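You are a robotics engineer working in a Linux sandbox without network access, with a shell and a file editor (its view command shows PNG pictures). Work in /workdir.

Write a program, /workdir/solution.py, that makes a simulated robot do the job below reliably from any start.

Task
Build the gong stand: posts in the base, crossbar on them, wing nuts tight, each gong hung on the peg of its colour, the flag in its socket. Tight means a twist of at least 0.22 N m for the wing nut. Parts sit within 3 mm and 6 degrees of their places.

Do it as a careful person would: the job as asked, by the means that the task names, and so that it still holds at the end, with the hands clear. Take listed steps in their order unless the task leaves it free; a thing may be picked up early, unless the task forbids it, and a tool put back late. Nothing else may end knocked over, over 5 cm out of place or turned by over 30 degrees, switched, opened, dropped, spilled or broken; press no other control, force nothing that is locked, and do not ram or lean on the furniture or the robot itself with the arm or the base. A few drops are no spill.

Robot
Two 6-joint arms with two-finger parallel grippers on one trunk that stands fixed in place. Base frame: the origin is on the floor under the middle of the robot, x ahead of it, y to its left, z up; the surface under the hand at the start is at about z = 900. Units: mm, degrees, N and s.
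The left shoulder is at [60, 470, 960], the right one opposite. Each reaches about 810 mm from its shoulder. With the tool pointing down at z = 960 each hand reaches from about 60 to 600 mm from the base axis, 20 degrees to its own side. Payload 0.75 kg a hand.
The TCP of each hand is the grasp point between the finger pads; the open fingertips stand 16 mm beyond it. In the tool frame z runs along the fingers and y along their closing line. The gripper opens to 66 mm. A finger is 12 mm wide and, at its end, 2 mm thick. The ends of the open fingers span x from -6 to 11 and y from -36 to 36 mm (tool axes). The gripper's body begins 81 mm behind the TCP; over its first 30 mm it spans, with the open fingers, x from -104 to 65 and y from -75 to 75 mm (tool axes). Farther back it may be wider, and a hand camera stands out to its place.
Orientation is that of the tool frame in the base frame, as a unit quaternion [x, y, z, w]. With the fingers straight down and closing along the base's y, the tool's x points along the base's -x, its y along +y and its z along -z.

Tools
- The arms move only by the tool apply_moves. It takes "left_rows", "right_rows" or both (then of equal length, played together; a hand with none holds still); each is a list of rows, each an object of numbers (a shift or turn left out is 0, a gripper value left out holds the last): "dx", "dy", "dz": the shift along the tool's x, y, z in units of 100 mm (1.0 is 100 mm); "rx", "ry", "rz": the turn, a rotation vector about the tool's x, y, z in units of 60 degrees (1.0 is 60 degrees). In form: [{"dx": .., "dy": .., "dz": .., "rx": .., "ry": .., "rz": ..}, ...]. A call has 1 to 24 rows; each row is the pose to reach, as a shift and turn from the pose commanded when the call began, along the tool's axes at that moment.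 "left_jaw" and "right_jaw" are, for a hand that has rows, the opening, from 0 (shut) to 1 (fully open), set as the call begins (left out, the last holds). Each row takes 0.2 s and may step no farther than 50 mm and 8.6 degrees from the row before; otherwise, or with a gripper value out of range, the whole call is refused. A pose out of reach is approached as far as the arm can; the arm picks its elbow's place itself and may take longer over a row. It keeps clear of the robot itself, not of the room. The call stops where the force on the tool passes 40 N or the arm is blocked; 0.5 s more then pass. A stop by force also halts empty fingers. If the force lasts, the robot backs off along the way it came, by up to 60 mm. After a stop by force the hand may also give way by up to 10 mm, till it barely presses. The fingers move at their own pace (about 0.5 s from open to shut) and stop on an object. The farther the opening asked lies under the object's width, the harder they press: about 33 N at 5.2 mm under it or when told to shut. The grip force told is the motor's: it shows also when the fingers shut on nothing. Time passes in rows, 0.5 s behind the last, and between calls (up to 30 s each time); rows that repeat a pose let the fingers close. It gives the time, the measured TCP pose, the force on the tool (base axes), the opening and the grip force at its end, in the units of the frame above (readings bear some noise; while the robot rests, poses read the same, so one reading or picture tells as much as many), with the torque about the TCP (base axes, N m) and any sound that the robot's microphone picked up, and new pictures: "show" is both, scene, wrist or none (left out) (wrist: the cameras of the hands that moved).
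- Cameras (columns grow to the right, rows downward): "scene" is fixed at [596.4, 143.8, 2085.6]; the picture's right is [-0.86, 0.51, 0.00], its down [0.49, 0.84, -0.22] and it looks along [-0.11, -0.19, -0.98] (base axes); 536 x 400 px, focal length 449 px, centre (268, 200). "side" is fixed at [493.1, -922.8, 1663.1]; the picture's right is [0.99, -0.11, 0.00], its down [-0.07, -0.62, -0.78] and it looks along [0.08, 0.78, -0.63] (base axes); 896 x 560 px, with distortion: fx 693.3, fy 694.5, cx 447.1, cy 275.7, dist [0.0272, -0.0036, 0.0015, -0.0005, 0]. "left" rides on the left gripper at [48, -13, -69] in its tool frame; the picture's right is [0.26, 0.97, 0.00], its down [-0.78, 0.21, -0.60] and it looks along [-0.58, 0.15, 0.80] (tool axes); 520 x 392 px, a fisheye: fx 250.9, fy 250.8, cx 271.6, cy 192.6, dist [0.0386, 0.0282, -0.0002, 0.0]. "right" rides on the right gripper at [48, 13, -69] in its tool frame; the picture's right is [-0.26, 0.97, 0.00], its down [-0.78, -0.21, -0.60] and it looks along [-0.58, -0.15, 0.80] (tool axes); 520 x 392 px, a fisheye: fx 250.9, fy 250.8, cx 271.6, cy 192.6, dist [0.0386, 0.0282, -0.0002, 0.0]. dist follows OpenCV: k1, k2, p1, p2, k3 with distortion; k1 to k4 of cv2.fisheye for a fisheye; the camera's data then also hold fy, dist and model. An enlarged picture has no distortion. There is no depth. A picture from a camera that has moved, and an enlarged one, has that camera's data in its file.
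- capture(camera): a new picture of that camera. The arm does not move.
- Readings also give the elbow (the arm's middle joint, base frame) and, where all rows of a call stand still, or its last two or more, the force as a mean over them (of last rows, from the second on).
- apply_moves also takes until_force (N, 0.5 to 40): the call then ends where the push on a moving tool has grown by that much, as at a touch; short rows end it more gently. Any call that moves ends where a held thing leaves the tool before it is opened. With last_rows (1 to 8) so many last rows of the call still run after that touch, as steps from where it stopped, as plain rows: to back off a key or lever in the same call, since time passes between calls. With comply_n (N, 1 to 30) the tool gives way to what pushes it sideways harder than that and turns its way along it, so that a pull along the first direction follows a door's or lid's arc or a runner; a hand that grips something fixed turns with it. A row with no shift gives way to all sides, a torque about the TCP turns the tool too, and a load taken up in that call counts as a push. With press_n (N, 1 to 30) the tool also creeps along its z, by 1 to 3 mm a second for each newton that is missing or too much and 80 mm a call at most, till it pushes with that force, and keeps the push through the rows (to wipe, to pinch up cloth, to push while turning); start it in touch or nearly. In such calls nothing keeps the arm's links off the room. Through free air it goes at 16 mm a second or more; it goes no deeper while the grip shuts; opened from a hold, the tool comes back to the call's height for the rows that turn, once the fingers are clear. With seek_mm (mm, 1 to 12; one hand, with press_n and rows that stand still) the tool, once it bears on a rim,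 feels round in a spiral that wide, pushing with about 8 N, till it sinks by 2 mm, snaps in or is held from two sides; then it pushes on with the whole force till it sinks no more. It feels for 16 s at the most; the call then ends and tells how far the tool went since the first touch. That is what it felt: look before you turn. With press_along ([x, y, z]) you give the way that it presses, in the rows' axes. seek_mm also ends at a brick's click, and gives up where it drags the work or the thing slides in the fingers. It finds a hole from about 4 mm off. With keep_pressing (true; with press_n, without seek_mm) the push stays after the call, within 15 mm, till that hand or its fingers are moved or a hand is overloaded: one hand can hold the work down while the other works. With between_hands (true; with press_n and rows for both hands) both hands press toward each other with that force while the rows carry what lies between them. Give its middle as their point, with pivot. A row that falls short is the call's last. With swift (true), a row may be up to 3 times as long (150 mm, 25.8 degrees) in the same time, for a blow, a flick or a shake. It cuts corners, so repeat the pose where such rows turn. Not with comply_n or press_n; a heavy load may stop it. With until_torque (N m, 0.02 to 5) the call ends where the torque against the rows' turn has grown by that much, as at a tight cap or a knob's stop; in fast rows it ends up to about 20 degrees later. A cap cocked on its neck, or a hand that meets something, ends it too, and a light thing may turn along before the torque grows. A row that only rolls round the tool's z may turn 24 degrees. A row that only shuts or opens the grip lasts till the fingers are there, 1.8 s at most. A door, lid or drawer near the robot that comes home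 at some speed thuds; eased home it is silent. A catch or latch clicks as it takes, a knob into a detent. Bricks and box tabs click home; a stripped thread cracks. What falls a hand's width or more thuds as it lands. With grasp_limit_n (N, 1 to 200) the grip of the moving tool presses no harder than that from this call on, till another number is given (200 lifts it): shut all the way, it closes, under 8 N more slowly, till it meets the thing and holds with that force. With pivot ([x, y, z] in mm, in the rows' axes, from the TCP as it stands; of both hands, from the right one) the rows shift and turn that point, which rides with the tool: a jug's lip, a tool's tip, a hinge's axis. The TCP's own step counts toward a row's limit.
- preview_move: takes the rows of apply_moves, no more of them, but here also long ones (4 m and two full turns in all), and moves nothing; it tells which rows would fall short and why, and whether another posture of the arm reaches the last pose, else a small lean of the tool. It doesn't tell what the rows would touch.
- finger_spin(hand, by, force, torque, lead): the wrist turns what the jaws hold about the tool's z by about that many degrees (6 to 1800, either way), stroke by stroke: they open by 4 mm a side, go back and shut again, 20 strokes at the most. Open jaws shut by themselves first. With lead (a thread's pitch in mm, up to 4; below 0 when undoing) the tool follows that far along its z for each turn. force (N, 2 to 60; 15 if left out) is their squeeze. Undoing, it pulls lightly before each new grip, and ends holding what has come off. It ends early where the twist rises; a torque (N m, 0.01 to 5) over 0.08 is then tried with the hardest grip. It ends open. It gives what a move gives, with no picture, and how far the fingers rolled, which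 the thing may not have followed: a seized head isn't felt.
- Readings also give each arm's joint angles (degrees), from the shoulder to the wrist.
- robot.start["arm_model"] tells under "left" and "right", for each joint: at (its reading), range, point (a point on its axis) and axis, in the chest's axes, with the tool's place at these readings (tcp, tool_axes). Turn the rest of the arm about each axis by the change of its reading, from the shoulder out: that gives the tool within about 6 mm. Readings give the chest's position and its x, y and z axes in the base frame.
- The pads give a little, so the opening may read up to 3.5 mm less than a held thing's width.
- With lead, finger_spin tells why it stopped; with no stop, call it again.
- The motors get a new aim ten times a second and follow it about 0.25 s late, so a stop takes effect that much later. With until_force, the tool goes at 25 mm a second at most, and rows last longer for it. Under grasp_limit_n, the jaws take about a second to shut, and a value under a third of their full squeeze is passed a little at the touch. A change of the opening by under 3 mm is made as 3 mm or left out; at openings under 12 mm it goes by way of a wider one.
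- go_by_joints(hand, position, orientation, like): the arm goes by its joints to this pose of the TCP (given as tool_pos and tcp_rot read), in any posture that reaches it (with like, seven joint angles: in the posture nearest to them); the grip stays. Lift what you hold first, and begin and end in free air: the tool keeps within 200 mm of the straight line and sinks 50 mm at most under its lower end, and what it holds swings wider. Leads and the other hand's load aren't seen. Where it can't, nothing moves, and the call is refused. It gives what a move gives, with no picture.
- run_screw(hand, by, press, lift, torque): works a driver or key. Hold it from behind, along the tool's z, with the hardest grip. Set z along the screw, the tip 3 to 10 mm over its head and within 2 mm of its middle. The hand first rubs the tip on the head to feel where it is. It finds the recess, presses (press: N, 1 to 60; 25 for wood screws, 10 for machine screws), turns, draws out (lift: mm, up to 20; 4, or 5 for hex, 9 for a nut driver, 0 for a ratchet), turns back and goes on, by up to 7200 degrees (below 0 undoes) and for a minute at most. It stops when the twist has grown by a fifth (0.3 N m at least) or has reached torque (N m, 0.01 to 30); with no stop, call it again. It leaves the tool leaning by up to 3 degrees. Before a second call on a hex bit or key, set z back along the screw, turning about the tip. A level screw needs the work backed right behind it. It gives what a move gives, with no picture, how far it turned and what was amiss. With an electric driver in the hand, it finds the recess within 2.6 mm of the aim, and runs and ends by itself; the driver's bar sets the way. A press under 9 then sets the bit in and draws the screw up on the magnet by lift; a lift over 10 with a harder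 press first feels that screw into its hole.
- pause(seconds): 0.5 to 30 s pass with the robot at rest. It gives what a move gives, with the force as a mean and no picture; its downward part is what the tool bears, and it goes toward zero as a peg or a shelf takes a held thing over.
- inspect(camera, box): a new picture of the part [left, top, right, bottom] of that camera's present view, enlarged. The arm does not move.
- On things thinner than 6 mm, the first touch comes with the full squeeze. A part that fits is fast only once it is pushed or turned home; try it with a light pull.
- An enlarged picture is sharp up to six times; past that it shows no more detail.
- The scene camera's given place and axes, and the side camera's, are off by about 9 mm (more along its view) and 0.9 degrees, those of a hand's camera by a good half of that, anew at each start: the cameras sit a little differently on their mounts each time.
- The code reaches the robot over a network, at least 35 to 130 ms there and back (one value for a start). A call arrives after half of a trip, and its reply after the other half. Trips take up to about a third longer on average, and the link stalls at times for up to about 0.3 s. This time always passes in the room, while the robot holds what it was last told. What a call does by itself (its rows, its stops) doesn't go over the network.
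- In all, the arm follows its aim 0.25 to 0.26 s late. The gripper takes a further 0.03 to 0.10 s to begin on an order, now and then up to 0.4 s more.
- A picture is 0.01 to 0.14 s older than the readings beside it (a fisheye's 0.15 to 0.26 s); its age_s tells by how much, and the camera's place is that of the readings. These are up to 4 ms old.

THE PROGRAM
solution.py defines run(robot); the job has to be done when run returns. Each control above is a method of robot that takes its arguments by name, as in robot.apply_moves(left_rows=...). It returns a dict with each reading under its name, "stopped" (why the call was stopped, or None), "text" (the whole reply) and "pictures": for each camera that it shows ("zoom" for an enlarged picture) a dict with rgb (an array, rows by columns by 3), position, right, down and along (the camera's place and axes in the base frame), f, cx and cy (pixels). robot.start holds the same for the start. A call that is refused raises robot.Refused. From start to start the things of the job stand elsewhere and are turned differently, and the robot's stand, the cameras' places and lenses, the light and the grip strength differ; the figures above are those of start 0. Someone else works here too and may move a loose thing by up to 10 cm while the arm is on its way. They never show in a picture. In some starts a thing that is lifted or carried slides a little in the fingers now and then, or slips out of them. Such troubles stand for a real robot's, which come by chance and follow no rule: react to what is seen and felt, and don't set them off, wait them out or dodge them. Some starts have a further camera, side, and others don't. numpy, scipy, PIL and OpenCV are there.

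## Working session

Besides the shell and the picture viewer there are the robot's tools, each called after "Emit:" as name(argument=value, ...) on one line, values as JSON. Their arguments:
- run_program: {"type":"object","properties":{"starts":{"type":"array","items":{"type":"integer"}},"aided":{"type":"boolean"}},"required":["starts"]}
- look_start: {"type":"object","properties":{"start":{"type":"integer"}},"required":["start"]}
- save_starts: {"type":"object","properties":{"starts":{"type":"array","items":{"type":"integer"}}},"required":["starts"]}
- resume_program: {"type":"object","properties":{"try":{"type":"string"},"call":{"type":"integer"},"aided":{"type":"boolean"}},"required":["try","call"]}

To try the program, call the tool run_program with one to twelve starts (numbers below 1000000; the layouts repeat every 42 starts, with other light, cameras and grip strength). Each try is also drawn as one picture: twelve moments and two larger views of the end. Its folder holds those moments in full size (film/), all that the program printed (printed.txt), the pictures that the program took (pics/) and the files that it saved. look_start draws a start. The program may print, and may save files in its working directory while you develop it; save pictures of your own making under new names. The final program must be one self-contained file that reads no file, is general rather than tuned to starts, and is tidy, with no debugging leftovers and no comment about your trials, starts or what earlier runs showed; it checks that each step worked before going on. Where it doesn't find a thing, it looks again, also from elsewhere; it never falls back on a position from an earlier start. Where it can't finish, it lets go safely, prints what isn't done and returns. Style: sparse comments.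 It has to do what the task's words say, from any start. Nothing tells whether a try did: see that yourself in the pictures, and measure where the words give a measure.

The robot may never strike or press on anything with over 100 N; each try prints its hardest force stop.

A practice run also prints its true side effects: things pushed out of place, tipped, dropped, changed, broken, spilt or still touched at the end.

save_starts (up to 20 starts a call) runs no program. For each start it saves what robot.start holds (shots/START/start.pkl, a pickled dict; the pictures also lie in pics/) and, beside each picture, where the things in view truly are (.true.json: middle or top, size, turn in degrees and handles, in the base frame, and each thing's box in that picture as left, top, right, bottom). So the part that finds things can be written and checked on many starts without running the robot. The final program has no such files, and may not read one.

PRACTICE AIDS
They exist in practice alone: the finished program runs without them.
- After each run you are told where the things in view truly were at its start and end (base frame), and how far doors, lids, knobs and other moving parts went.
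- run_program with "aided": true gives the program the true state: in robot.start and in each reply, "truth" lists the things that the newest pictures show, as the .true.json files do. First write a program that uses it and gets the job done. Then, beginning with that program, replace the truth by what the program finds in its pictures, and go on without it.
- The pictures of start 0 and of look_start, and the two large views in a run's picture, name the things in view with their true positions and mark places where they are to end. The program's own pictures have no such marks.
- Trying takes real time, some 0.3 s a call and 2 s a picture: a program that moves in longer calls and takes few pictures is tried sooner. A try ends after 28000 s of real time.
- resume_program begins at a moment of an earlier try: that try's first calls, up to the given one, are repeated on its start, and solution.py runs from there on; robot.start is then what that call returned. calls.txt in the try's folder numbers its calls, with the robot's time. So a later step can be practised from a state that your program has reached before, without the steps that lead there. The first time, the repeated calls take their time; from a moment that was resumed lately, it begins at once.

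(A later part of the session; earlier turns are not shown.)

Emit:
run_program(starts=[21,22,23,24,25,26,27,28])

```text
start 21: the program ran to its end; ended at 1935 s after 1263 calls; force stops 0; side effects: none; picture: runs/031_start21/film.png
truly, at the start (base frame, mm): gong stand base middle [475.0, 51.0, 917.0], turned -93.0 degrees; square post middle [497.0, -181.0, 974.0], turned -104.0 degrees; square post middle [485.0, -229.0, 974.0], turned -104.0 degrees; white gong middle [400.0, 325.0, 942.0], turned -87.0 degrees; yellow gong middle [479.0, 271.0, 940.0], turned -87.0 degrees; orange gong middle [472.0, 387.0, 938.0], turned -87.0 degrees; red gong middle [396.0, 383.0, 936.0], turned -87.0 degrees; green gong middle [476.0, 329.0, 935.0], turned -87.0 degrees; blue gong middle [403.0, 267.0, 933.0], turned -87.0 degrees; crossbar middle [379.0, 40.0, 914.0], turned -92.0 degrees; wind flag middle [468.0, -294.0, 942.0], turned -104.0 degrees; wing nut middle [308.0, -142.0, 908.0], turned -86.0 degrees; wing nut middle [394.0, -213.0, 908.0], turned 36.0 degrees; slotted gong holder middle [438.0, 327.0, 908.0], turned -87.0 degrees; post holder middle [485.0, -229.0, 912.0], turned -104.0 degrees; wax tin lid middle [575.0, -70.0, 919.0], turned -90.0 degrees
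truly, at the end (base frame, mm): gong stand base middle [475.0, 51.0, 917.0], turned -93.0 degrees; square post middle [480.0, 187.0, 977.0], turned 87.0 degrees; square post middle [467.0, -83.0, 977.0], turned -93.0 degrees; white gong middle [453.0, 154.0, 1001.0], turned -93.0 degrees; yellow gong middle [451.0, 107.0, 1003.0], turned -93.0 degrees; orange gong middle [450.0, 64.0, 1005.0], turned -93.0 degrees; red gong middle [446.0, 24.0, 1006.0], turned 88.0 degrees; green gong middle [444.0, -13.0, 1008.0], turned -93.0 degrees; blue gong middle [443.0, -50.0, 1010.0], turned 86.0 degrees; crossbar middle [458.0, 52.0, 1033.0], turned -93.0 degrees; wind flag middle [364.0, -79.0, 904.0], turned 77.0 degrees; wing nut middle [308.0, -142.0, 908.0], turned -86.0 degrees; wing nut middle [394.0, -213.0, 908.0], turned 36.0 degrees; slotted gong holder middle [440.0, 324.0, 908.0], turned -89.0 degrees; hex key middle [575.0, 630.0, 902.0], turned -70.0 degrees; empty rifle magazine middle [575.0, 735.0, 927.0], turned -78.0 degrees
truly, parts that move: top store unit drawer slides from 0 (shut) to 475 (open) mm: 0 at the start, 0 to 0 on the way, 0 at the end
drops 21 {'gong': 1, 'flag': 2}
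Gave up: the flag is not where it was thought to be.
Not done: the flag in its socket.
troubles [('Lost the post is not where it was thought to', 1), ("Trouble the crossbar doesn't go in enter<lay", 1), ('Slipped the red gong slipped from the left h', 1), ('Slipped the white gong slipped from the left', 1), ('Slipped the blue gong slipped from the left ', 1), ('Lost the blue gong is not where it was thoug', 1)] sim 1935.0
calls 1263 real 3024

start 22: the program ran to its end; ended at 1508 s after 863 calls; force stops 0; side effects: gong orange on the floor; picture: runs/031_start22/film.png
truly, at the start (base frame, mm): gong stand base middle [452.0, 17.0, 917.0], turned -88.0 degrees; square post middle [469.0, -194.0, 974.0], turned -88.0 degrees; square post middle [471.0, -244.0, 974.0], turned -88.0 degrees; white gong middle [386.0, 309.0, 942.0], turned -104.0 degrees; yellow gong middle [446.0, 235.0, 940.0], turned -104.0 degrees; orange gong middle [474.0, 347.0, 938.0], turned -104.0 degrees; red gong middle [400.0, 365.0, 936.0], turned -104.0 degrees; green gong middle [460.0, 291.0, 935.0], turned -104.0 degrees; blue gong middle [372.0, 253.0, 933.0], turned -104.0 degrees; crossbar middle [362.0, -10.0, 914.0], turned -89.0 degrees; wind flag middle [473.0, -311.0, 942.0], turned -88.0 degrees; wing nut middle [383.0, -224.0, 908.0], turned -54.0 degrees; wing nut middle [331.0, -327.0, 908.0], turned 83.0 degrees; slotted gong holder middle [423.0, 300.0, 908.0], turned -104.0 degrees; post holder middle [471.0, -244.0, 912.0], turned -88.0 degrees; wax tin lid middle [575.0, -120.0, 919.0], turned -90.0 degrees
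truly, at the end (base frame, mm): gong stand base middle [452.0, 17.0, 917.0], turned -88.0 degrees; square post middle [446.0, 152.0, 977.0], turned 2.0 degrees; square post middle [454.0, -117.0, 977.0], turned -178.0 degrees; white gong middle [422.0, 119.0, 1001.0], turned -88.0 degrees; yellow gong middle [423.0, 72.0, 1003.0], turned -88.0 degrees; orange gong middle [319.0, -44.0, 2.0], turned 13.0 degrees; red gong middle [426.0, -11.0, 1007.0], turned -88.0 degrees; green gong middle [426.0, -49.0, 1008.0], turned -88.0 degrees; blue gong middle [428.0, -86.0, 1010.0], turned 92.0 degrees; crossbar middle [435.0, 17.0, 1033.0], turned -88.0 degrees; wind flag middle [473.0, -311.0, 942.0], turned -88.0 degrees; wing nut middle [383.0, -224.0, 908.0], turned -54.0 degrees; wing nut middle [331.0, -327.0, 908.0], turned 83.0 degrees; hex key middle [575.0, 580.0, 902.0], turned -70.0 degrees; slotted gong holder middle [422.0, 300.0, 908.0], turned -104.0 degrees; empty rifle magazine middle [575.0, 685.0, 927.0], turned -78.0 degrees
truly, parts that move: top store unit drawer slides from 0 (shut) to 475 (open) mm: 0 at the start, 0 to 0 on the way, 0 at the end
drops 22 {'gong': 1, 'flag': 2}
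Gave up: the orange gong is nowhere to be seen.
Not done: the orange gong on its peg, the flag in its socket.
troubles [('Slipped the blue gong slipped from the right', 1), ('Slipped the white gong slipped from the left', 1), ('Slipped the red gong slipped from the left h', 1), ('Lost the red gong is not where it was though', 1), ('Slipped the orange gong slipped from the lef', 1), ('Trouble the orange gong is nowhere to be see', 4)] sim 1507.8
calls 863 real 2370

start 23: the program ran to its end; ended at 2669 s after 1214 calls; force stops 0; side effects: none; picture: runs/031_start23/film.png
truly, at the start (base frame, mm): gong stand base middle [503.0, 23.0, 917.0], turned -97.0 degrees; square post middle [499.0, -176.0, 974.0], turned -85.0 degrees; square post middle [503.0, -226.0, 974.0], turned -85.0 degrees; white gong middle [464.0, 283.0, 942.0], turned -90.0 degrees; yellow gong middle [540.0, 225.0, 940.0], turned -90.0 degrees; orange gong middle [540.0, 341.0, 938.0], turned -90.0 degrees; red gong middle [464.0, 341.0, 936.0], turned -90.0 degrees; green gong middle [540.0, 283.0, 935.0], turned -90.0 degrees; blue gong middle [464.0, 225.0, 933.0], turned -90.0 degrees; crossbar middle [378.0, 7.0, 914.0], turned -86.0 degrees; wind flag middle [509.0, -293.0, 942.0], turned -85.0 degrees; wing nut middle [432.0, -228.0, 908.0], turned 127.0 degrees; wing nut middle [398.0, -328.0, 908.0], turned 162.0 degrees; post holder middle [503.0, -226.0, 912.0], turned -85.0 degrees; empty rifle magazine middle [625.0, 685.0, 927.0], turned -78.0 degrees; wax tin lid middle [625.0, -120.0, 919.0], turned -90.0 degrees
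truly, at the end (base frame, mm): gong stand base middle [503.0, 23.0, 917.0], turned -97.0 degrees; square post middle [518.0, 157.0, 977.0], turned 83.0 degrees; square post middle [485.0, -111.0, 977.0], turned -97.0 degrees; white gong middle [487.0, 128.0, 1001.0], turned -97.0 degrees; yellow gong middle [483.0, 81.0, 1003.0], turned -97.0 degrees; orange gong middle [476.0, 39.0, 1005.0], turned 83.0 degrees; red gong middle [472.0, -1.0, 1007.0], turned 83.0 degrees; green gong middle [469.0, -39.0, 1008.0], turned -97.0 degrees; blue gong middle [463.0, -76.0, 1010.0], turned 83.0 degrees; crossbar middle [486.0, 25.0, 1033.0], turned -97.0 degrees; wind flag middle [483.0, -57.0, 1025.0], turned -50.0 degrees; wing nut middle [432.0, -228.0, 908.0], turned 127.0 degrees; wing nut middle [398.0, -328.0, 908.0], turned 162.0 degrees; hex key middle [625.0, 580.0, 902.0], turned -70.0 degrees; empty rifle magazine middle [625.0, 685.0, 927.0], turned -78.0 degrees; slotted gong holder middle [503.0, 283.0, 908.0], turned -90.0 degrees
truly, parts that move: top store unit drawer slides from 0 (shut) to 475 (open) mm: 0 at the start, 0 to 0 on the way, 0 at the end; kitchen scale tare button slides from 0 (shut) to 2 (open) mm: -0 at the start, -0 to -0 on the way, -0 at the end
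drops 23 {'gong': 1, 'flag': 2}
Gave up: the flag is nowhere to be seen.
Not done: the flag in its socket.
troubles [('Slipped the blue gong slipped from the left ', 1), ('Slipped the white gong slipped from the left', 1), ('Slipped the red gong slipped from the left h', 1), ('Slipped the orange gong slipped from the lef', 1), ('Slipped the flag slipped from the right hand', 1), ('Trouble the flag is nowhere to be seen locat', 4)] sim 2668.5
calls 1214 real 3642

start 24: the program ran to its end; ended at 1788 s after 1015 calls; force stops 0; side effects: none; picture: runs/031_start24/film.png
truly, at the start (base frame, mm): gong stand base middle [526.0, -98.0, 917.0], turned -88.0 degrees; square post middle [512.0, -306.0, 974.0], turned -101.0 degrees; square post middle [502.0, -355.0, 974.0], turned -101.0 degrees; white gong middle [388.0, 216.0, 942.0], turned -88.0 degrees; yellow gong middle [466.0, 161.0, 940.0], turned -88.0 degrees; orange gong middle [462.0, 276.0, 938.0], turned -88.0 degrees; red gong middle [386.0, 274.0, 936.0], turned -88.0 degrees; green gong middle [464.0, 218.0, 935.0], turned -88.0 degrees; blue gong middle [390.0, 158.0, 933.0], turned -88.0 degrees; crossbar middle [400.0, -201.0, 914.0], turned 82.0 degrees; wind flag middle [489.0, -421.0, 942.0], turned -101.0 degrees; wing nut middle [383.0, -415.0, 908.0], turned -137.0 degrees; wing nut middle [397.0, -479.0, 908.0], turned -27.0 degrees; slotted gong holder middle [426.0, 217.0, 908.0], turned -88.0 degrees; post holder middle [502.0, -355.0, 912.0], turned -101.0 degrees; wax tin lid middle [625.0, -220.0, 919.0], turned -90.0 degrees
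truly, at the end (base frame, mm): gong stand base middle [526.0, -98.0, 917.0], turned -88.0 degrees; square post middle [519.0, 36.0, 977.0], turned -88.0 degrees; square post middle [529.0, -233.0, 977.0], turned -88.0 degrees; white gong middle [494.0, 3.0, 1001.0], turned -88.0 degrees; yellow gong middle [496.0, -44.0, 1003.0], turned 92.0 degrees; orange gong middle [498.0, -87.0, 1005.0], turned -88.0 degrees; red gong middle [501.0, -127.0, 1008.0], turned -88.0 degrees; green gong middle [502.0, -165.0, 1009.0], turned -87.0 degrees; blue gong middle [505.0, -202.0, 1011.0], turned 91.0 degrees; crossbar middle [509.0, -99.0, 1033.0], turned -88.0 degrees; wind flag middle [514.0, -83.0, 1071.0], turned 92.0 degrees; wing nut middle [383.0, -415.0, 908.0], turned -137.0 degrees; wing nut middle [397.0, -479.0, 908.0], turned -27.0 degrees; post holder middle [505.0, -354.0, 912.0], turned -98.0 degrees; empty rifle magazine middle [625.0, 585.0, 927.0], turned -78.0 degrees; hex key middle [625.0, 480.0, 902.0], turned -70.0 degrees
drops 24 {'gong': 1, 'flag': 2}
The gong stand is built.
troubles [('Slipped the red gong slipped from the left h', 1), ('Slipped the white gong slipped from the left', 1), ('Slipped the blue gong slipped from the left ', 1), ('Slipped the orange gong slipped from the lef', 1), ('Slipped the green gong slipped from the righ', 1), ('Lost the green gong is not where it was thou', 1)] sim 1787.6
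calls 1015 real 2713

start 25: the program ran to its end; ended at 1237 s after 604 calls; force stops 0; side effects: none; picture: runs/031_start25/film.png
truly, at the start (base frame, mm): gong stand base middle [498.0, -81.0, 917.0], turned -95.0 degrees; square post middle [506.0, -360.0, 974.0], turned -121.0 degrees; square post middle [481.0, -402.0, 974.0], turned -121.0 degrees; white gong middle [410.0, 219.0, 942.0], turned -110.0 degrees; yellow gong middle [462.0, 139.0, 940.0], turned -110.0 degrees; orange gong middle [502.0, 248.0, 938.0], turned -110.0 degrees; red gong middle [430.0, 274.0, 936.0], turned -110.0 degrees; green gong middle [482.0, 193.0, 935.0], turned -110.0 degrees; blue gong middle [390.0, 165.0, 933.0], turned -110.0 degrees; crossbar middle [399.0, -152.0, 914.0], turned -91.0 degrees; wind flag middle [447.0, -460.0, 942.0], turned -121.0 degrees; wing nut middle [543.0, -270.0, 908.0], turned -102.0 degrees; wing nut middle [581.0, -451.0, 908.0], turned -41.0 degrees; slotted gong holder middle [446.0, 206.0, 908.0], turned -110.0 degrees; post holder middle [481.0, -403.0, 912.0], turned -121.0 degrees; wax tin lid middle [625.0, -220.0, 919.0], turned -90.0 degrees
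truly, at the end (base frame, mm): gong stand base middle [498.0, -81.0, 917.0], turned -95.0 degrees; square post middle [510.0, 54.0, 977.0], turned 175.0 degrees; square post middle [487.0, -215.0, 977.0], turned -95.0 degrees; white gong middle [410.0, 219.0, 942.0], turned -110.0 degrees; yellow gong middle [462.0, 139.0, 940.0], turned -110.0 degrees; orange gong middle [502.0, 248.0, 938.0], turned -110.0 degrees; red gong middle [430.0, 274.0, 936.0], turned -110.0 degrees; green gong middle [482.0, 193.0, 935.0], turned -110.0 degrees; blue gong middle [390.0, 165.0, 933.0], turned -110.0 degrees; crossbar middle [485.0, -79.0, 1034.0], turned -95.0 degrees; wind flag middle [446.0, -459.0, 942.0], turned -121.0 degrees; wing nut middle [404.0, -19.0, 908.0], turned -14.0 degrees; wing nut middle [487.0, -215.0, 1051.0], turned 176.0 degrees; post holder middle [479.0, -403.0, 912.0], turned -121.0 degrees; empty rifle magazine middle [625.0, 585.0, 927.0], turned -78.0 degrees; slotted gong holder middle [446.0, 206.0, 908.0], turned -110.0 degrees
drops 25 {'post': 1, 'nut': 2, 'gong': 1, 'flag': 1}
Gave up: the wing nut is not where it was thought to be.
Not done: a wing nut on its stud, the blue gong on its peg, the white gong on its peg, the red gong on its peg, the yellow gong on its peg, the green gong on its peg, the orange gong on its peg, the flag in its socket.
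troubles [('Slipped the post slipped from the right hand', 2), ('Slipped the wing nut slipped from the right ', 1), ('Lost the wing nut is not where it was though', 4)] sim 1237.1
calls 604 real 2093

start 26: the program ran to its end; ended at 1055 s after 612 calls; force stops 0; side effects: gong post1 on the floor; picture: runs/031_start26/film.png
truly, at the start (base frame, mm): gong stand base middle [444.0, -59.0, 917.0], turned -84.0 degrees; square post middle [476.0, -295.0, 974.0], turned -73.0 degrees; square post middle [490.0, -343.0, 974.0], turned -73.0 degrees; white gong middle [403.0, 274.0, 942.0], turned -82.0 degrees; yellow gong middle [486.0, 227.0, 940.0], turned -82.0 degrees; orange gong middle [470.0, 342.0, 938.0], turned -82.0 degrees; red gong middle [395.0, 331.0, 936.0], turned -82.0 degrees; green gong middle [478.0, 284.0, 935.0], turned -82.0 degrees; blue gong middle [411.0, 216.0, 933.0], turned -82.0 degrees; crossbar middle [324.0, -65.0, 914.0], turned -91.0 degrees; wind flag middle [510.0, -407.0, 942.0], turned -73.0 degrees; wing nut middle [373.0, -257.0, 908.0], turned 166.0 degrees; wing nut middle [379.0, -363.0, 908.0], turned 109.0 degrees; slotted gong holder middle [440.0, 279.0, 908.0], turned -82.0 degrees; rifle scope middle [625.0, 92.0, 929.0], turned -88.0 degrees; post holder middle [490.0, -343.0, 912.0], turned -73.0 degrees
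truly, at the end (base frame, mm): gong stand base middle [444.0, -58.0, 917.0], turned -84.0 degrees; square post middle [431.0, 76.0, 977.0], turned 95.0 degrees; square post middle [352.0, -306.0, 8.0], turned 47.0 degrees; white gong middle [403.0, 274.0, 942.0], turned -82.0 degrees; yellow gong middle [486.0, 227.0, 940.0], turned -82.0 degrees; orange gong middle [470.0, 342.0, 938.0], turned -82.0 degrees; red gong middle [395.0, 331.0, 936.0], turned -82.0 degrees; green gong middle [478.0, 284.0, 935.0], turned -82.0 degrees; blue gong middle [411.0, 216.0, 933.0], turned -82.0 degrees; crossbar middle [324.0, -65.0, 914.0], turned -91.0 degrees; wind flag middle [509.0, -406.0, 942.0], turned -73.0 degrees; wing nut middle [373.0, -257.0, 908.0], turned 166.0 degrees; wing nut middle [379.0, -363.0, 908.0], turned 109.0 degrees; empty rifle magazine middle [575.0, 635.0, 927.0], turned -78.0 degrees; hex key middle [575.0, 530.0, 902.0], turned -70.0 degrees; post holder middle [490.0, -344.0, 912.0], turned -73.0 degrees
truly, parts that move: top store unit drawer slides from 0 (shut) to 475 (open) mm: 0 at the start, 0 to 0 on the way, 0 at the end
drops 26 {'post': 1, 'nut': 2, 'gong': 1, 'flag': 1}
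Gave up: the post doesn't go in.
Not done: a post in the base, the crossbar on the posts, a wing nut on its stud, a wing nut on its stud, the red gong on its peg, the white gong on its peg, the blue gong on its peg, the orange gong on its peg, the green gong on its peg, the yellow gong on its peg, the flag in its socket.
troubles [('Trouble go_by_joints was refused: it found n', 1), ('Slipped the post slipped from the right hand', 3), ("Trouble the post doesn't go in enter<set_pos", 3)] sim 1055.0
calls 611 real 1866

start 27: the program ran to its end; ended at 1216 s after 541 calls; force stops 0; side effects: none; picture: runs/031_start27/film.png
truly, at the start (base frame, mm): gong stand base middle [521.0, -43.0, 917.0], turned -88.0 degrees; square post middle [487.0, -294.0, 974.0], turned -83.0 degrees; square post middle [493.0, -344.0, 974.0], turned -83.0 degrees; white gong middle [420.0, 282.0, 942.0], turned -102.0 degrees; yellow gong middle [483.0, 210.0, 940.0], turned -102.0 degrees; orange gong middle [506.0, 323.0, 938.0], turned -102.0 degrees; red gong middle [432.0, 339.0, 936.0], turned -102.0 degrees; green gong middle [495.0, 267.0, 935.0], turned -102.0 degrees; blue gong middle [409.0, 225.0, 933.0], turned -102.0 degrees; crossbar middle [398.0, -94.0, 914.0], turned -87.0 degrees; wind flag middle [501.0, -410.0, 942.0], turned -83.0 degrees; wing nut middle [398.0, -280.0, 908.0], turned -43.0 degrees; wing nut middle [371.0, -426.0, 908.0], turned 177.0 degrees; empty rifle magazine middle [625.0, 635.0, 927.0], turned -78.0 degrees; post holder middle [493.0, -344.0, 912.0], turned -83.0 degrees; hex key middle [625.0, 530.0, 902.0], turned -70.0 degrees
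truly, at the end (base frame, mm): gong stand base middle [521.0, -43.0, 917.0], turned -88.0 degrees; square post middle [517.0, 92.0, 977.0], turned 2.0 degrees; square post middle [524.0, -178.0, 977.0], turned -88.0 degrees; white gong middle [420.0, 282.0, 942.0], turned -102.0 degrees; yellow gong middle [483.0, 210.0, 940.0], turned -102.0 degrees; orange gong middle [506.0, 323.0, 938.0], turned -102.0 degrees; red gong middle [432.0, 339.0, 936.0], turned -102.0 degrees; green gong middle [495.0, 267.0, 935.0], turned -102.0 degrees; blue gong middle [409.0, 225.0, 933.0], turned -102.0 degrees; crossbar middle [507.0, -43.0, 1034.0], turned -88.0 degrees; wind flag middle [501.0, -410.0, 942.0], turned -83.0 degrees; wing nut middle [553.0, 48.0, 916.0], turned 66.0 degrees; wing nut middle [524.0, -179.0, 1051.0], turned -177.0 degrees; post holder middle [493.0, -344.0, 912.0], turned -83.0 degrees; slotted gong holder middle [457.0, 274.0, 908.0], turned -102.0 degrees; empty rifle magazine middle [625.0, 635.0, 927.0], turned -78.0 degrees
truly, parts that move: top store unit drawer slides from 0 (shut) to 475 (open) mm: 0 at the start, 0 to 0 on the way, 0 at the end
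drops 27 {'post': 1, 'nut': 2, 'gong': 1, 'flag': 1}
Gave up: no hand gets at the wing nut.
Not done: a wing nut on its stud, the blue gong on its peg, the white gong on its peg, the red gong on its peg, the yellow gong on its peg, the green gong on its peg, the orange gong on its peg, the flag in its socket.
troubles [('Slipped the wing nut slipped from the right ', 2), ('Trouble no hand gets at the wing nut rake<ra', 4), ('Trouble the wing nut is nowhere to be seen l', 1)] sim 1216.2
calls 541 real 2045

start 28: the program ran to its end; ended at 1022 s after 501 calls; force stops 0; side effects: none; picture: runs/031_start28/film.png
truly, at the start (base frame, mm): gong stand base middle [393.0, -39.0, 917.0], turned -86.0 degrees; square post middle [423.0, -242.0, 974.0], turned -85.0 degrees; square post middle [427.0, -292.0, 974.0], turned -85.0 degrees; white gong middle [326.0, 281.0, 942.0], turned -124.0 degrees; yellow gong middle [357.0, 191.0, 940.0], turned -124.0 degrees; orange gong middle [422.0, 287.0, 938.0], turned -124.0 degrees; red gong middle [359.0, 329.0, 936.0], turned -124.0 degrees; green gong middle [389.0, 239.0, 935.0], turned -124.0 degrees; blue gong middle [294.0, 233.0, 933.0], turned -124.0 degrees; crossbar middle [278.0, -64.0, 914.0], turned -89.0 degrees; wind flag middle [433.0, -358.0, 942.0], turned -85.0 degrees; wing nut middle [276.0, -253.0, 908.0], turned -121.0 degrees; wing nut middle [482.0, -406.0, 908.0], turned -1.0 degrees; slotted gong holder middle [358.0, 260.0, 908.0], turned -124.0 degrees; post holder middle [427.0, -292.0, 912.0], turned -85.0 degrees; wax tin lid middle [525.0, -170.0, 919.0], turned -90.0 degrees
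truly, at the end (base frame, mm): gong stand base middle [396.0, -38.0, 917.0], turned -86.0 degrees; square post middle [385.0, 97.0, 977.0], turned 4.0 degrees; square post middle [406.0, -172.0, 977.0], turned 4.0 degrees; white gong middle [326.0, 281.0, 942.0], turned -124.0 degrees; yellow gong middle [357.0, 191.0, 940.0], turned -124.0 degrees; orange gong middle [422.0, 287.0, 938.0], turned -124.0 degrees; red gong middle [359.0, 329.0, 936.0], turned -124.0 degrees; green gong middle [389.0, 239.0, 935.0], turned -124.0 degrees; blue gong middle [294.0, 233.0, 933.0], turned -124.0 degrees; crossbar middle [383.0, -39.0, 1034.0], turned -86.0 degrees; wind flag middle [432.0, -358.0, 942.0], turned -85.0 degrees; wing nut middle [451.0, 91.0, 908.0], turned 36.0 degrees; wing nut middle [478.0, -394.0, 908.0], turned -5.0 degrees; empty rifle magazine middle [525.0, 635.0, 927.0], turned -78.0 degrees; hex key middle [525.0, 530.0, 902.0], turned -70.0 degrees; post holder middle [426.0, -292.0, 912.0], turned -85.0 degrees
truly, parts that move: top store unit drawer slides from 0 (shut) to 475 (open) mm: 0 at the start, 0 to 0 on the way, 0 at the end; kitchen scale tare button slides from 0 (shut) to 2 (open) mm: -0 at the start, -0 to -0 on the way, -0 at the end
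drops 28 {'post': 1, 'nut': 2, 'gong': 1, 'flag': 1}
Gave up: no hand gets at the wing nut.
Not done: a wing nut on its stud, a wing nut on its stud, the blue gong on its peg, the white gong on its peg, the yellow gong on its peg, the red gong on its peg, the green gong on its peg, the orange gong on its peg, the flag in its socket.
troubles [('Slipped the post slipped from the right hand', 1), ('Trouble the post sticks push_home<set_post<a', 1), ('Slipped the wing nut slipped from the right ', 1), ('Lost the wing nut is not where it was though', 2), ('Trouble no hand gets at the wing nut rake<ra', 5)] sim 1021.9
calls 501 real 1950
```

```bash
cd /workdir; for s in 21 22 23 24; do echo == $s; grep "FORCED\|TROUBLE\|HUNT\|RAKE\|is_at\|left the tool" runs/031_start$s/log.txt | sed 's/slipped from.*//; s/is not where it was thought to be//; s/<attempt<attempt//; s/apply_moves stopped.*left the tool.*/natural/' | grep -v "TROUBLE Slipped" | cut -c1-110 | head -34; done
```

```text
== 21
[258 422/848] TROUBLE Lost the post  look<touched<enter<lay_bar 
[266 443/899] is_at 25.6s  post base  True [471. -89. 979.] [478.  51. 917.]
[385 557/1203] TROUBLE Trouble the crossbar doesn't go in enter<lay_bar 
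[596 829/1718] FORCED DROP red gong [399. 385. 949.]
[608 856/1746] is_at 5.5s  red gong gong holder  False [399. 384. 952.] [440. 329. 908.]
[625 869/1772] HUNT 0.78 7s [359. 377. 911.] [358. 377. 911.] [-0.1 -0.9 -0.3]
[689 974/1921] FORCED DROP white gong [401. 325. 975.]
[699 992/1941] is_at 5.3s  white gong gong holder  False [401. 326. 977.] [440. 329. 908.]
[716 1008/1973] HUNT 0.83 8s [425. 323. 927.] [439. 327. 918.] [ 0. -1.  0.]
[782 1136/2141] FORCED DROP blue gong [ 417.  -35. 1017.]
[792 1158/2156] is_at 4.6s  blue gong crossbar  False [ 417.  -35. 1017.] [ 459.   53. 1033.]
[810 1172/2179] HUNT 0.85 4s [388. -31. 912.] [376. -34. 899.] [ 0. -1.  0.]
[816 1188/2194] RAKE blue gong [376. -33. 900.]
[829 1220/2226] TROUBLE Lost the blue gong  rake<rake<bring<fetch<hang_gong 
[848 1246/2256] HUNT 0.85 4s [352. -79. 912.] [342. -81. 901.] [ 0.  1. -0.]
[940 1400/2430] FORCED DROP green gong [477. 331. 935.]
[1040 1541/2597] FORCED DROP flag [ 480. -273.  995.]
[1050 1558/2611] is_at 3.9s  flag post holder  False [ 480. -272.  996.] [ 487. -229.  912.]
[1067 1571/2635] HUNT 0.56 6s [ 485. -229.  934.] [ 481. -218.  928.] [-0.   1.  -0.1]
[1081 1601/2663] FORCED DROP flag [ 480. -217.  961.]
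[1103 1625/2696] HUNT 0.54 5s [ 482. -220.  934.] [ 478. -204.  929.] [-0.1  1.  -0. ]
[1140 1708/2784] TROUBLE Lost the flag  reach_for<pick<bring<fetch<set_flag 
[1160 1736/2816] HUNT 0.66 4s [362.  93. 912.] [357. 110. 904.] [-0.1  1.  -0. ]
[1168 1765/2838] TROUBLE Lost the flag  reach_for<pick<bring<fetch<set_flag 
[1189 1797/2876] HUNT 0.65 5s [361.  93. 912.] [356. 110. 904.] [-0.1  1.  -0. ]
[1259 1918/3012] TROUBLE Lost the flag  reach_for<pick<bring<fetch<set_flag 
== 22
[316 549/1080] FORCED DROP blue gong [ 314.   19. 1066.]
[345 593/1143] HUNT 0.84 4s [396. -62. 911.] [415. -65. 909.] [ 0. -1.  0.]
[412 712/1337] FORCED DROP white gong [385. 300. 968.]
[422 731/1359] is_at 5.3s  white gong gong holder  True [386. 300. 942.] [423. 290. 908.]
[478 819/1492] FORCED DROP red gong [ 388.   82. 1052.]
[507 863/1561] HUNT 0.84 4s [388. -15. 911.] [381. -34. 901.] [-0.  1.  0.]
[510 874/1574] RAKE red gong [381. -34. 902.]
[524 916/1623] TROUBLE Lost the red gong  rake<rake<bring<fetch<hang_gong 
[545 947/1671] HUNT 0.82 4s [348.   6. 911.] [345.  -9. 901.] [-0. -1.  0.]
[716 1247/2081] FORCED DROP orange gong [ 297.  -29. 1207.]
[757 1318/2161] TROUBLE Trouble the orange gong is nowhere to be seen locate<refind 
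[791 1380/2230] TROUBLE Trouble the orange gong is nowhere to be seen locate<refind 
[826 1439/2297] TROUBLE Trouble the orange gong is nowhere to be seen locate<refind 
[861 1496/2362] TROUBLE Trouble the orange gong is nowhere to be seen locate<refind 
== 23
[277 517/982] FORCED DROP blue gong [ 402.  169. 1031.]
[300 550/1043] HUNT 0.87 4s [414. 134. 912.] [413. 123. 901.] [-0. -1.  0.]
[377 683/1267] FORCED DROP white gong [465. 276. 979.]
[388 705/1295] is_at 6.2s  white gong gong holder  True [466. 290. 942.] [503. 285. 908.]
[450 811/1458] FORCED DROP red gong [ 460.   28. 1079.]
[460 833/1484] is_at 8.8s  red gong crossbar  False [ 460.   27. 1080.] [ 491.   27. 1033.]
[475 848/1514] HUNT 0.84 5s [416.  40. 912.] [408.  37. 901.] [ 0.  1. -0.]
[521 939/1649] FORCED DROP yellow gong [541. 228. 966.]
[603 1058/1845] FORCED DROP green gong [541. 285. 945.]
[646 1124/1955] FORCED DROP orange gong [473. 225. 994.]
[680 1182/2030] HUNT 0.69 7s [478. 315. 927.] [479. 291. 933.] [-1. -0.  0.]
[754 1312/2200] FORCED DROP flag [ 486.  -56. 1102.]
[778 1348/2238] HUNT -0.49 6s [ 536. -107.  911.] [ 511. -128.  902.] [0.7 0.7 0.2]
[782 1365/2258] HUNT 0.14 6s [448.  18. 912.] [464.  19. 923.] [1.  0.2 0.2]
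[786 1377/2274] HUNT 0.11 5s [ 471. -178.  911.] [ 471. -190.  920.] [ 1.  -0.2  0.1]
[793 1402/2302] HUNT -0.39 5s [450. -16. 912.] [467.   6. 921.] [ 0.3 -0.2  0.9]
[799 1424/2326] HUNT 0.17 5s [556. -21. 911.] [538.  -4. 913.] [ 1.   0.1 -0.1]
[803 1438/2341] HUNT 0.01 5s [457.  88. 910.] [477.  83. 915.] [ 0.9 -0.5  0.1]
[811 1463/2367] HUNT -0.16 3s [559.  22. 910.] [541.   2. 907.] [-0.2  0.8  0.5]
[816 1477/2384] HUNT -0.27 5s [ 475. -233.  911.] [ 477. -236.  912.] [ 0.7  0.6 -0.4]
[823 1498/2405] HUNT -0.05 4s [472. 179. 908.] [485. 154. 926.] [ 0.1 -0.2 -1. ]
[829 1519/2427] HUNT -0.13 5s [428. -32. 910.] [448. -55. 912.] [ 0.7 -0.7  0.1]
[833 1533/2442] HUNT 0.25 4s [ 507. -139.  909.] [ 484. -123.  918.] [1.  0.3 0. ]
[838 1548/2456] HUNT -1.30 4s [ 556. -190.  908.] [ 535. -199.  897.] [ 0.6 -0.   0.8]
[845 1571/2481] HUNT -0.13 5s [472.   4. 918.] [473.  17. 912.] [ 0.9  0.3 -0.3]
[850 1591/2501] HUNT 0.15 5s [ 657. -176.  906.] [ 651. -150.  927.] [ 0.6  0.7 -0.3]
[856 1609/2522] HUNT 0.01 5s [429. 219. 911.] [432. 230. 911.] [ 0.8  0.5 -0.1]
[863 1629/2542] HUNT 0.09 4s [ 439. -249.  910.] [ 463. -272.  926.] [-0.6 -0.   0.8]
[867 1640/2555] HUNT -0.34 5s [ 511. -310.  911.] [ 493. -301.  925.] [ 0.2  0.1 -1. ]
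[874 1663/2580] HUNT 0.18 5s [526.  16. 916.] [533.  23. 919.] [ 1.   0.2 -0. ]
[879 1680/2598] HUNT 0.24 5s [490. 129. 913.] [469. 104. 920.] [ 0.9 -0.4 -0. ]
[886 1702/2620] HUNT 0.20 5s [551. 223. 926.] [533. 214. 947.] [-0.4 -0.2  0.9]
[888 1710/2626] TROUBLE Trouble the flag is nowhere to be seen locate<refind 
[908 1745/2661] HUNT -0.42 3s [ 536. -107.  911.] [ 511. -106.  902.] [ 0.9 -0.4  0.1]
== 24
[271 486/923] FORCED DROP red gong [ 435.  213. 1083.]
[294 510/971] HUNT 0.82 4s [417. 235. 927.] [412. 244. 918.] [ 0. -1.  0.]
[373 648/1229] FORCED DROP white gong [395. 217. 963.]
[388 683/1269] is_at 7.6s  white gong gong holder  True [394. 218. 943.] [429. 218. 908.]
[437 756/1390] FORCED DROP blue gong [392. 162. 966.]
[448 780/1417] is_at 5.3s  blue gong gong holder  False [393. 162. 968.] [429. 219. 908.]
[466 795/1448] HUNT 0.81 6s [393. 118. 912.] [394. 136. 926.] [ 1.  -0.  -0.1]
[531 913/1633] FORCED DROP orange gong [ 480.  180. 1034.]
[557 946/1687] HUNT 0.77 4s [479. 200. 927.] [462. 191. 930.] [-0.8 -0.6 -0. ]
[653 1133/1969] FORCED DROP green gong [ 414.  -27. 1079.]
[681 1172/2016] HUNT 0.82 4s [ 481. -148.  912.] [ 501. -160.  910.] [ 0. -1. -0.]
[686 1186/2032] RAKE green gong [ 501. -160.  910.]
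[697 1216/2073] TROUBLE Lost the green gong  rake<rake<bring<fetch<hang_gong 
[716 1238/2107] HUNT 0.83 4s [ 474. -166.  912.] [ 469. -161.  906.] [-0.1  1.  -0.1]
[782 1358/2243] FORCED DROP yellow gong [ 432.  -72. 1013.]
[809 1394/2284] HUNT 0.83 5s [ 459. -168.  912.] [ 465. -180.  901.] [-0.  1.  0.]
[814 1409/2298] RAKE yellow gong [ 465. -180.  901.]
[826 1441/2333] TROUBLE Lost the yellow gong  rake<rake<bring<fetch<hang_gong 
[847 1470/2368] HUNT 0.83 5s [ 429. -160.  912.] [ 423. -169.  901.] [-0.  1.  0.]
[923 1608/2518] FORCED DROP flag [ 491. -417.  948.]
[930 1625/2540] FORCED DROP flag [ 496. -418.  956.]
[960 1677/2600] HUNT 0.64 6s [ 448. -370.  912.] [ 452. -349.  903.] [-0.1  1.  -0. ]
```

```bash
cd /workdir; for s in 25 26 27 28; do echo == $s; grep "FORCED\|TROUBLE\|HUNT\|RAKE\|is_at\|left the tool" runs/031_start$s/log.txt | sed 's/slipped from.*//; s/is not where it was thought to be//; s/<attempt<attempt//; s/apply_moves stopped.*left the tool.*/natural/' | grep -v "TROUBLE Slipped" | cut -c1-130 | head -24; done
```

```text
== 25
[86 218/364] FORCED DROP post [ 521.  -61. 1118.]
[111 255/436] HUNT 0.69 6s [455.  22. 912.] [445.  37. 914.] [ 0.  -1.  -0.1]
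[180 364/659] FORCED DROP post [ 479. -395. 1007.]
[190 376/694] STOP natural
[200 413/738] is_at 10.0s  post base  False [ 485. -245. 1011.] [498. -82. 917.]
[218 430/782] HUNT 0.76 6s [ 449. -247.  912.] [ 435. -220.  920.] [0.2 1.  0.1]
[376 692/1318] FORCED DROP wing nut [ 562. -170. 1032.]
[401 726/1373] HUNT 0.23 4s [ 446. -140.  912.] [ 458. -113.  915.] [-1. -0.  0.]
[406 740/1391] HUNT -0.05 4s [ 450. -101.  912.] [464. -96. 907.] [-0.9  0.4  0.1]
[411 754/1412] HUNT -0.11 6s [453. -62. 912.] [470. -57. 904.] [-1.  0.  0.]
[418 777/1442] HUNT 0.00 6s [ 521. -120.  919.] [ 524. -125.  908.] [-0.9 -0.3  0.4]
[423 793/1463] HUNT -0.02 5s [524. -79. 919.] [530. -81. 907.] [-0.9 -0.4  0.1]
[428 810/1491] HUNT 0.17 6s [ 645. -318.  909.] [ 668. -335.  917.] [ 0.7  0.3 -0.7]
[439 840/1532] HUNT 0.19 5s [498.  -2. 917.] [507.  26. 929.] [ 0.7 -0.1 -0.7]
[443 854/1552] HUNT 0.56 4s [ 389. -100.  912.] [ 394. -105.  907.] [ 0.   0.8 -0.5]
[449 876/1597] RAKE wing nut [ 393. -105.  907.]
[458 910/1631] TROUBLE Lost the wing nut  rake<rake<bring<fetch<start_nut 
[478 934/1676] HUNT 0.55 4s [392. -79. 912.] [392. -82. 908.] [ 0.  -0.9 -0.5]
[483 952/1711] RAKE wing nut [392. -82. 907.]
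[492 984/1744] TROUBLE Lost the wing nut  rake<rake<bring<fetch<start_nut 
[512 1013/1788] HUNT 0.59 3s [427. -92. 912.] [413. -93. 908.] [ 0.   0.9 -0.5]
[553 1085/1917] RAKE wing nut [415. -93. 908.]
[563 1128/1959] TROUBLE Lost the wing nut  rake<rake<bring<fetch<start_nut 
[586 1165/2006] HUNT 0.60 4s [401. -56. 912.] [399. -57. 907.] [-0.2 -1.  -0. ]
== 26
[82 204/342] FORCED DROP post [ 326.   28. 1005.]
[85 208/351] TROUBLE Trouble go_by_joints was refused: it found no way there; nothing moved act<go_by_joints<travel<go<enter<set_p
[118 276/488] HUNT 0.59 5s [334. 127. 910.] [325. 126. 909.] [-1. -0. -0.]
[192 405/729] FORCED DROP post [ 460. -318. 1026.]
[205 436/771] is_at 10.6s  post post holder  False [ 458. -319. 1027.] [ 490. -344.  912.]
[219 450/807] HUNT 0.57 5s [ 434. -377.  912.] [ 423. -388.  909.] [-0.  1.  0.]
[311 588/1085] TROUBLE Trouble the post doesn't go in enter<set_post 
[380 682/1278] TROUBLE Trouble the post doesn't go in enter<set_post 
[433 795/1451] is_at 6.8s  post base  False [ 445. -243.  978.] [445. -60. 917.]
[451 812/1488] HUNT 0.78 5s [ 439. -237.  912.] [ 425. -229.  918.] [-0.  -1.   0.1]
[598 1013/1813] TROUBLE Trouble the post doesn't go in enter<set_post 
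== 27
[252 472/918] FORCED DROP wing nut [ 506.   66. 1076.]
[262 491/942] is_at 6.5s  wing nut post  False [ 506.   67. 1079.] [520.  91. 977.]
[279 504/979] HUNT 0.65 5s [551.  45. 919.] [556.  47. 916.] [ 0.2 -1.   0. ]
[284 524/1022] RAKE wing nut [557.  48. 916.]
[284 524/1024] TROUBLE Trouble no hand gets at the wing nut rake<rake<bring<fetch<start_nut 
[284 524/1038] RAKE wing nut [557.  48. 916.]
[284 524/1040] TROUBLE Trouble no hand gets at the wing nut rake<rake<bring<fetch<start_nut 
[294 576/1110] FORCED DROP wing nut [ 452. -235. 1039.]
[320 612/1172] HUNT 0.21 4s [ 491. -293.  934.] [ 472. -273.  954.] [ 0.5 -0.8  0.3]
[324 623/1187] HUNT 0.11 5s [ 465. -307.  912.] [ 464. -283.  913.] [1.  0.  0.1]
[329 638/1207] HUNT 0.21 5s [ 498. -341.  934.] [ 478. -363.  915.] [-1.  -0.2 -0.1]
[343 669/1257] HUNT 0.19 4s [ 464. -340.  912.] [ 466. -314.  917.] [-1.  -0.   0.1]
[348 684/1282] HUNT 0.05 5s [ 481. -169.  911.] [ 504. -185.  897.] [0.2 1.  0.2]
[353 697/1300] HUNT -0.03 4s [ 480. -133.  910.] [ 490. -110.  905.] [-0.8 -0.4  0.5]
[360 718/1332] HUNT 0.18 5s [465.  44. 911.] [488.  28. 915.] [-0.8 -0.5 -0. ]
[365 734/1354] HUNT 0.18 6s [502.  52. 918.] [527.  33. 934.] [-0.7  0.6  0.3]
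[373 758/1385] HUNT 0.21 6s [455.  12. 911.] [474.   3. 918.] [ 0.8 -0.5 -0.4]
[382 784/1423] HUNT 0.01 5s [ 471. -257.  906.] [ 468. -282.  907.] [ 0.6 -0.   0.8]
[387 798/1443] HUNT 0.20 4s [ 324. -186.  906.] [ 314. -160.  913.] [-0.7  0.7  0.1]
[392 811/1460] HUNT 0.20 4s [ 314. -263.  906.] [ 307. -255.  927.] [ 0.6 -0.7  0.4]
[392 811/1460] TROUBLE Trouble the wing nut is nowhere to be seen locate<refind 
[413 840/1505] HUNT 0.18 4s [ 491. -293.  934.] [ 502. -274.  922.] [0.5 0.5 0.7]
[418 853/1526] HUNT 0.23 5s [ 465. -306.  912.] [ 463. -329.  925.] [-0.8 -0.5  0.3]
[423 866/1547] HUNT 0.18 5s [ 497. -341.  934.] [ 474. -353.  920.] [-1.  -0.1  0.1]
== 28
[94 227/385] FORCED DROP post [ 377. -107. 1075.]
[122 265/462] HUNT 0.72 6s [325. -54. 911.] [323. -54. 922.] [0.  1.  0.1]
[211 404/745] FORCED DROP post [ 398. -177.  990.]
[234 435/823] TROUBLE Trouble the post sticks push_home<set_post 
[364 655/1289] FORCED DROP wing nut [ 410.  -11. 1128.]
[393 700/1366] HUNT 0.04 3s [421.  -7. 918.] [423.  -1. 910.] [ 0.7 -0.4  0.6]
[397 711/1385] HUNT 0.20 5s [426. -70. 918.] [429. -73. 916.] [0.9 0.3 0.2]
[402 726/1406] HUNT 0.17 6s [374. -67. 918.] [359. -54. 910.] [-0.5 -0.8  0.2]
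[409 750/1437] HUNT 0.08 5s [422. -37. 919.] [424. -35. 910.] [-0.9 -0.3 -0. ]
[414 766/1458] HUNT 0.56 5s [453. 109. 910.] [456. 112. 907.] [-0.2  1.   0. ]
[416 777/1494] RAKE wing nut [456. 113. 908.]
[425 813/1533] TROUBLE Lost the wing nut  rake<rake<bring<fetch<start_nut 
[450 853/1606] HUNT 0.68 4s [450.  92. 912.] [449.  89. 908.] [ 0.3 -1.   0. ]
[458 881/1653] RAKE wing nut [449.  90. 907.]
[458 881/1657] TROUBLE Trouble no hand gets at the wing nut rake<rake<bring<fetch<start_nut 
[458 881/1673] RAKE wing nut [ 480. -408.  908.]
[468 926/1730] TROUBLE Lost the wing nut  rake<rake<bring<fetch<start_nut 
[494 968/1795] HUNT 0.62 4s [ 478. -391.  911.] [ 475. -397.  909.] [-0.3 -1.  -0. ]
[499 985/1828] RAKE wing nut [ 475. -397.  908.]
[499 985/1840] TROUBLE Trouble no hand gets at the wing nut rake<rake<bring<fetch<start_nut 
[499 985/1853] RAKE wing nut [ 475. -397.  908.]
[499 985/1866] TROUBLE Trouble no hand gets at the wing nut rake<rake<bring<fetch<start_nut 
[499 985/1884] RAKE wing nut [450.  90. 907.]
[499 985/1888] TROUBLE Trouble no hand gets at the wing nut rake<rake<bring<fetch<start_nut 
```

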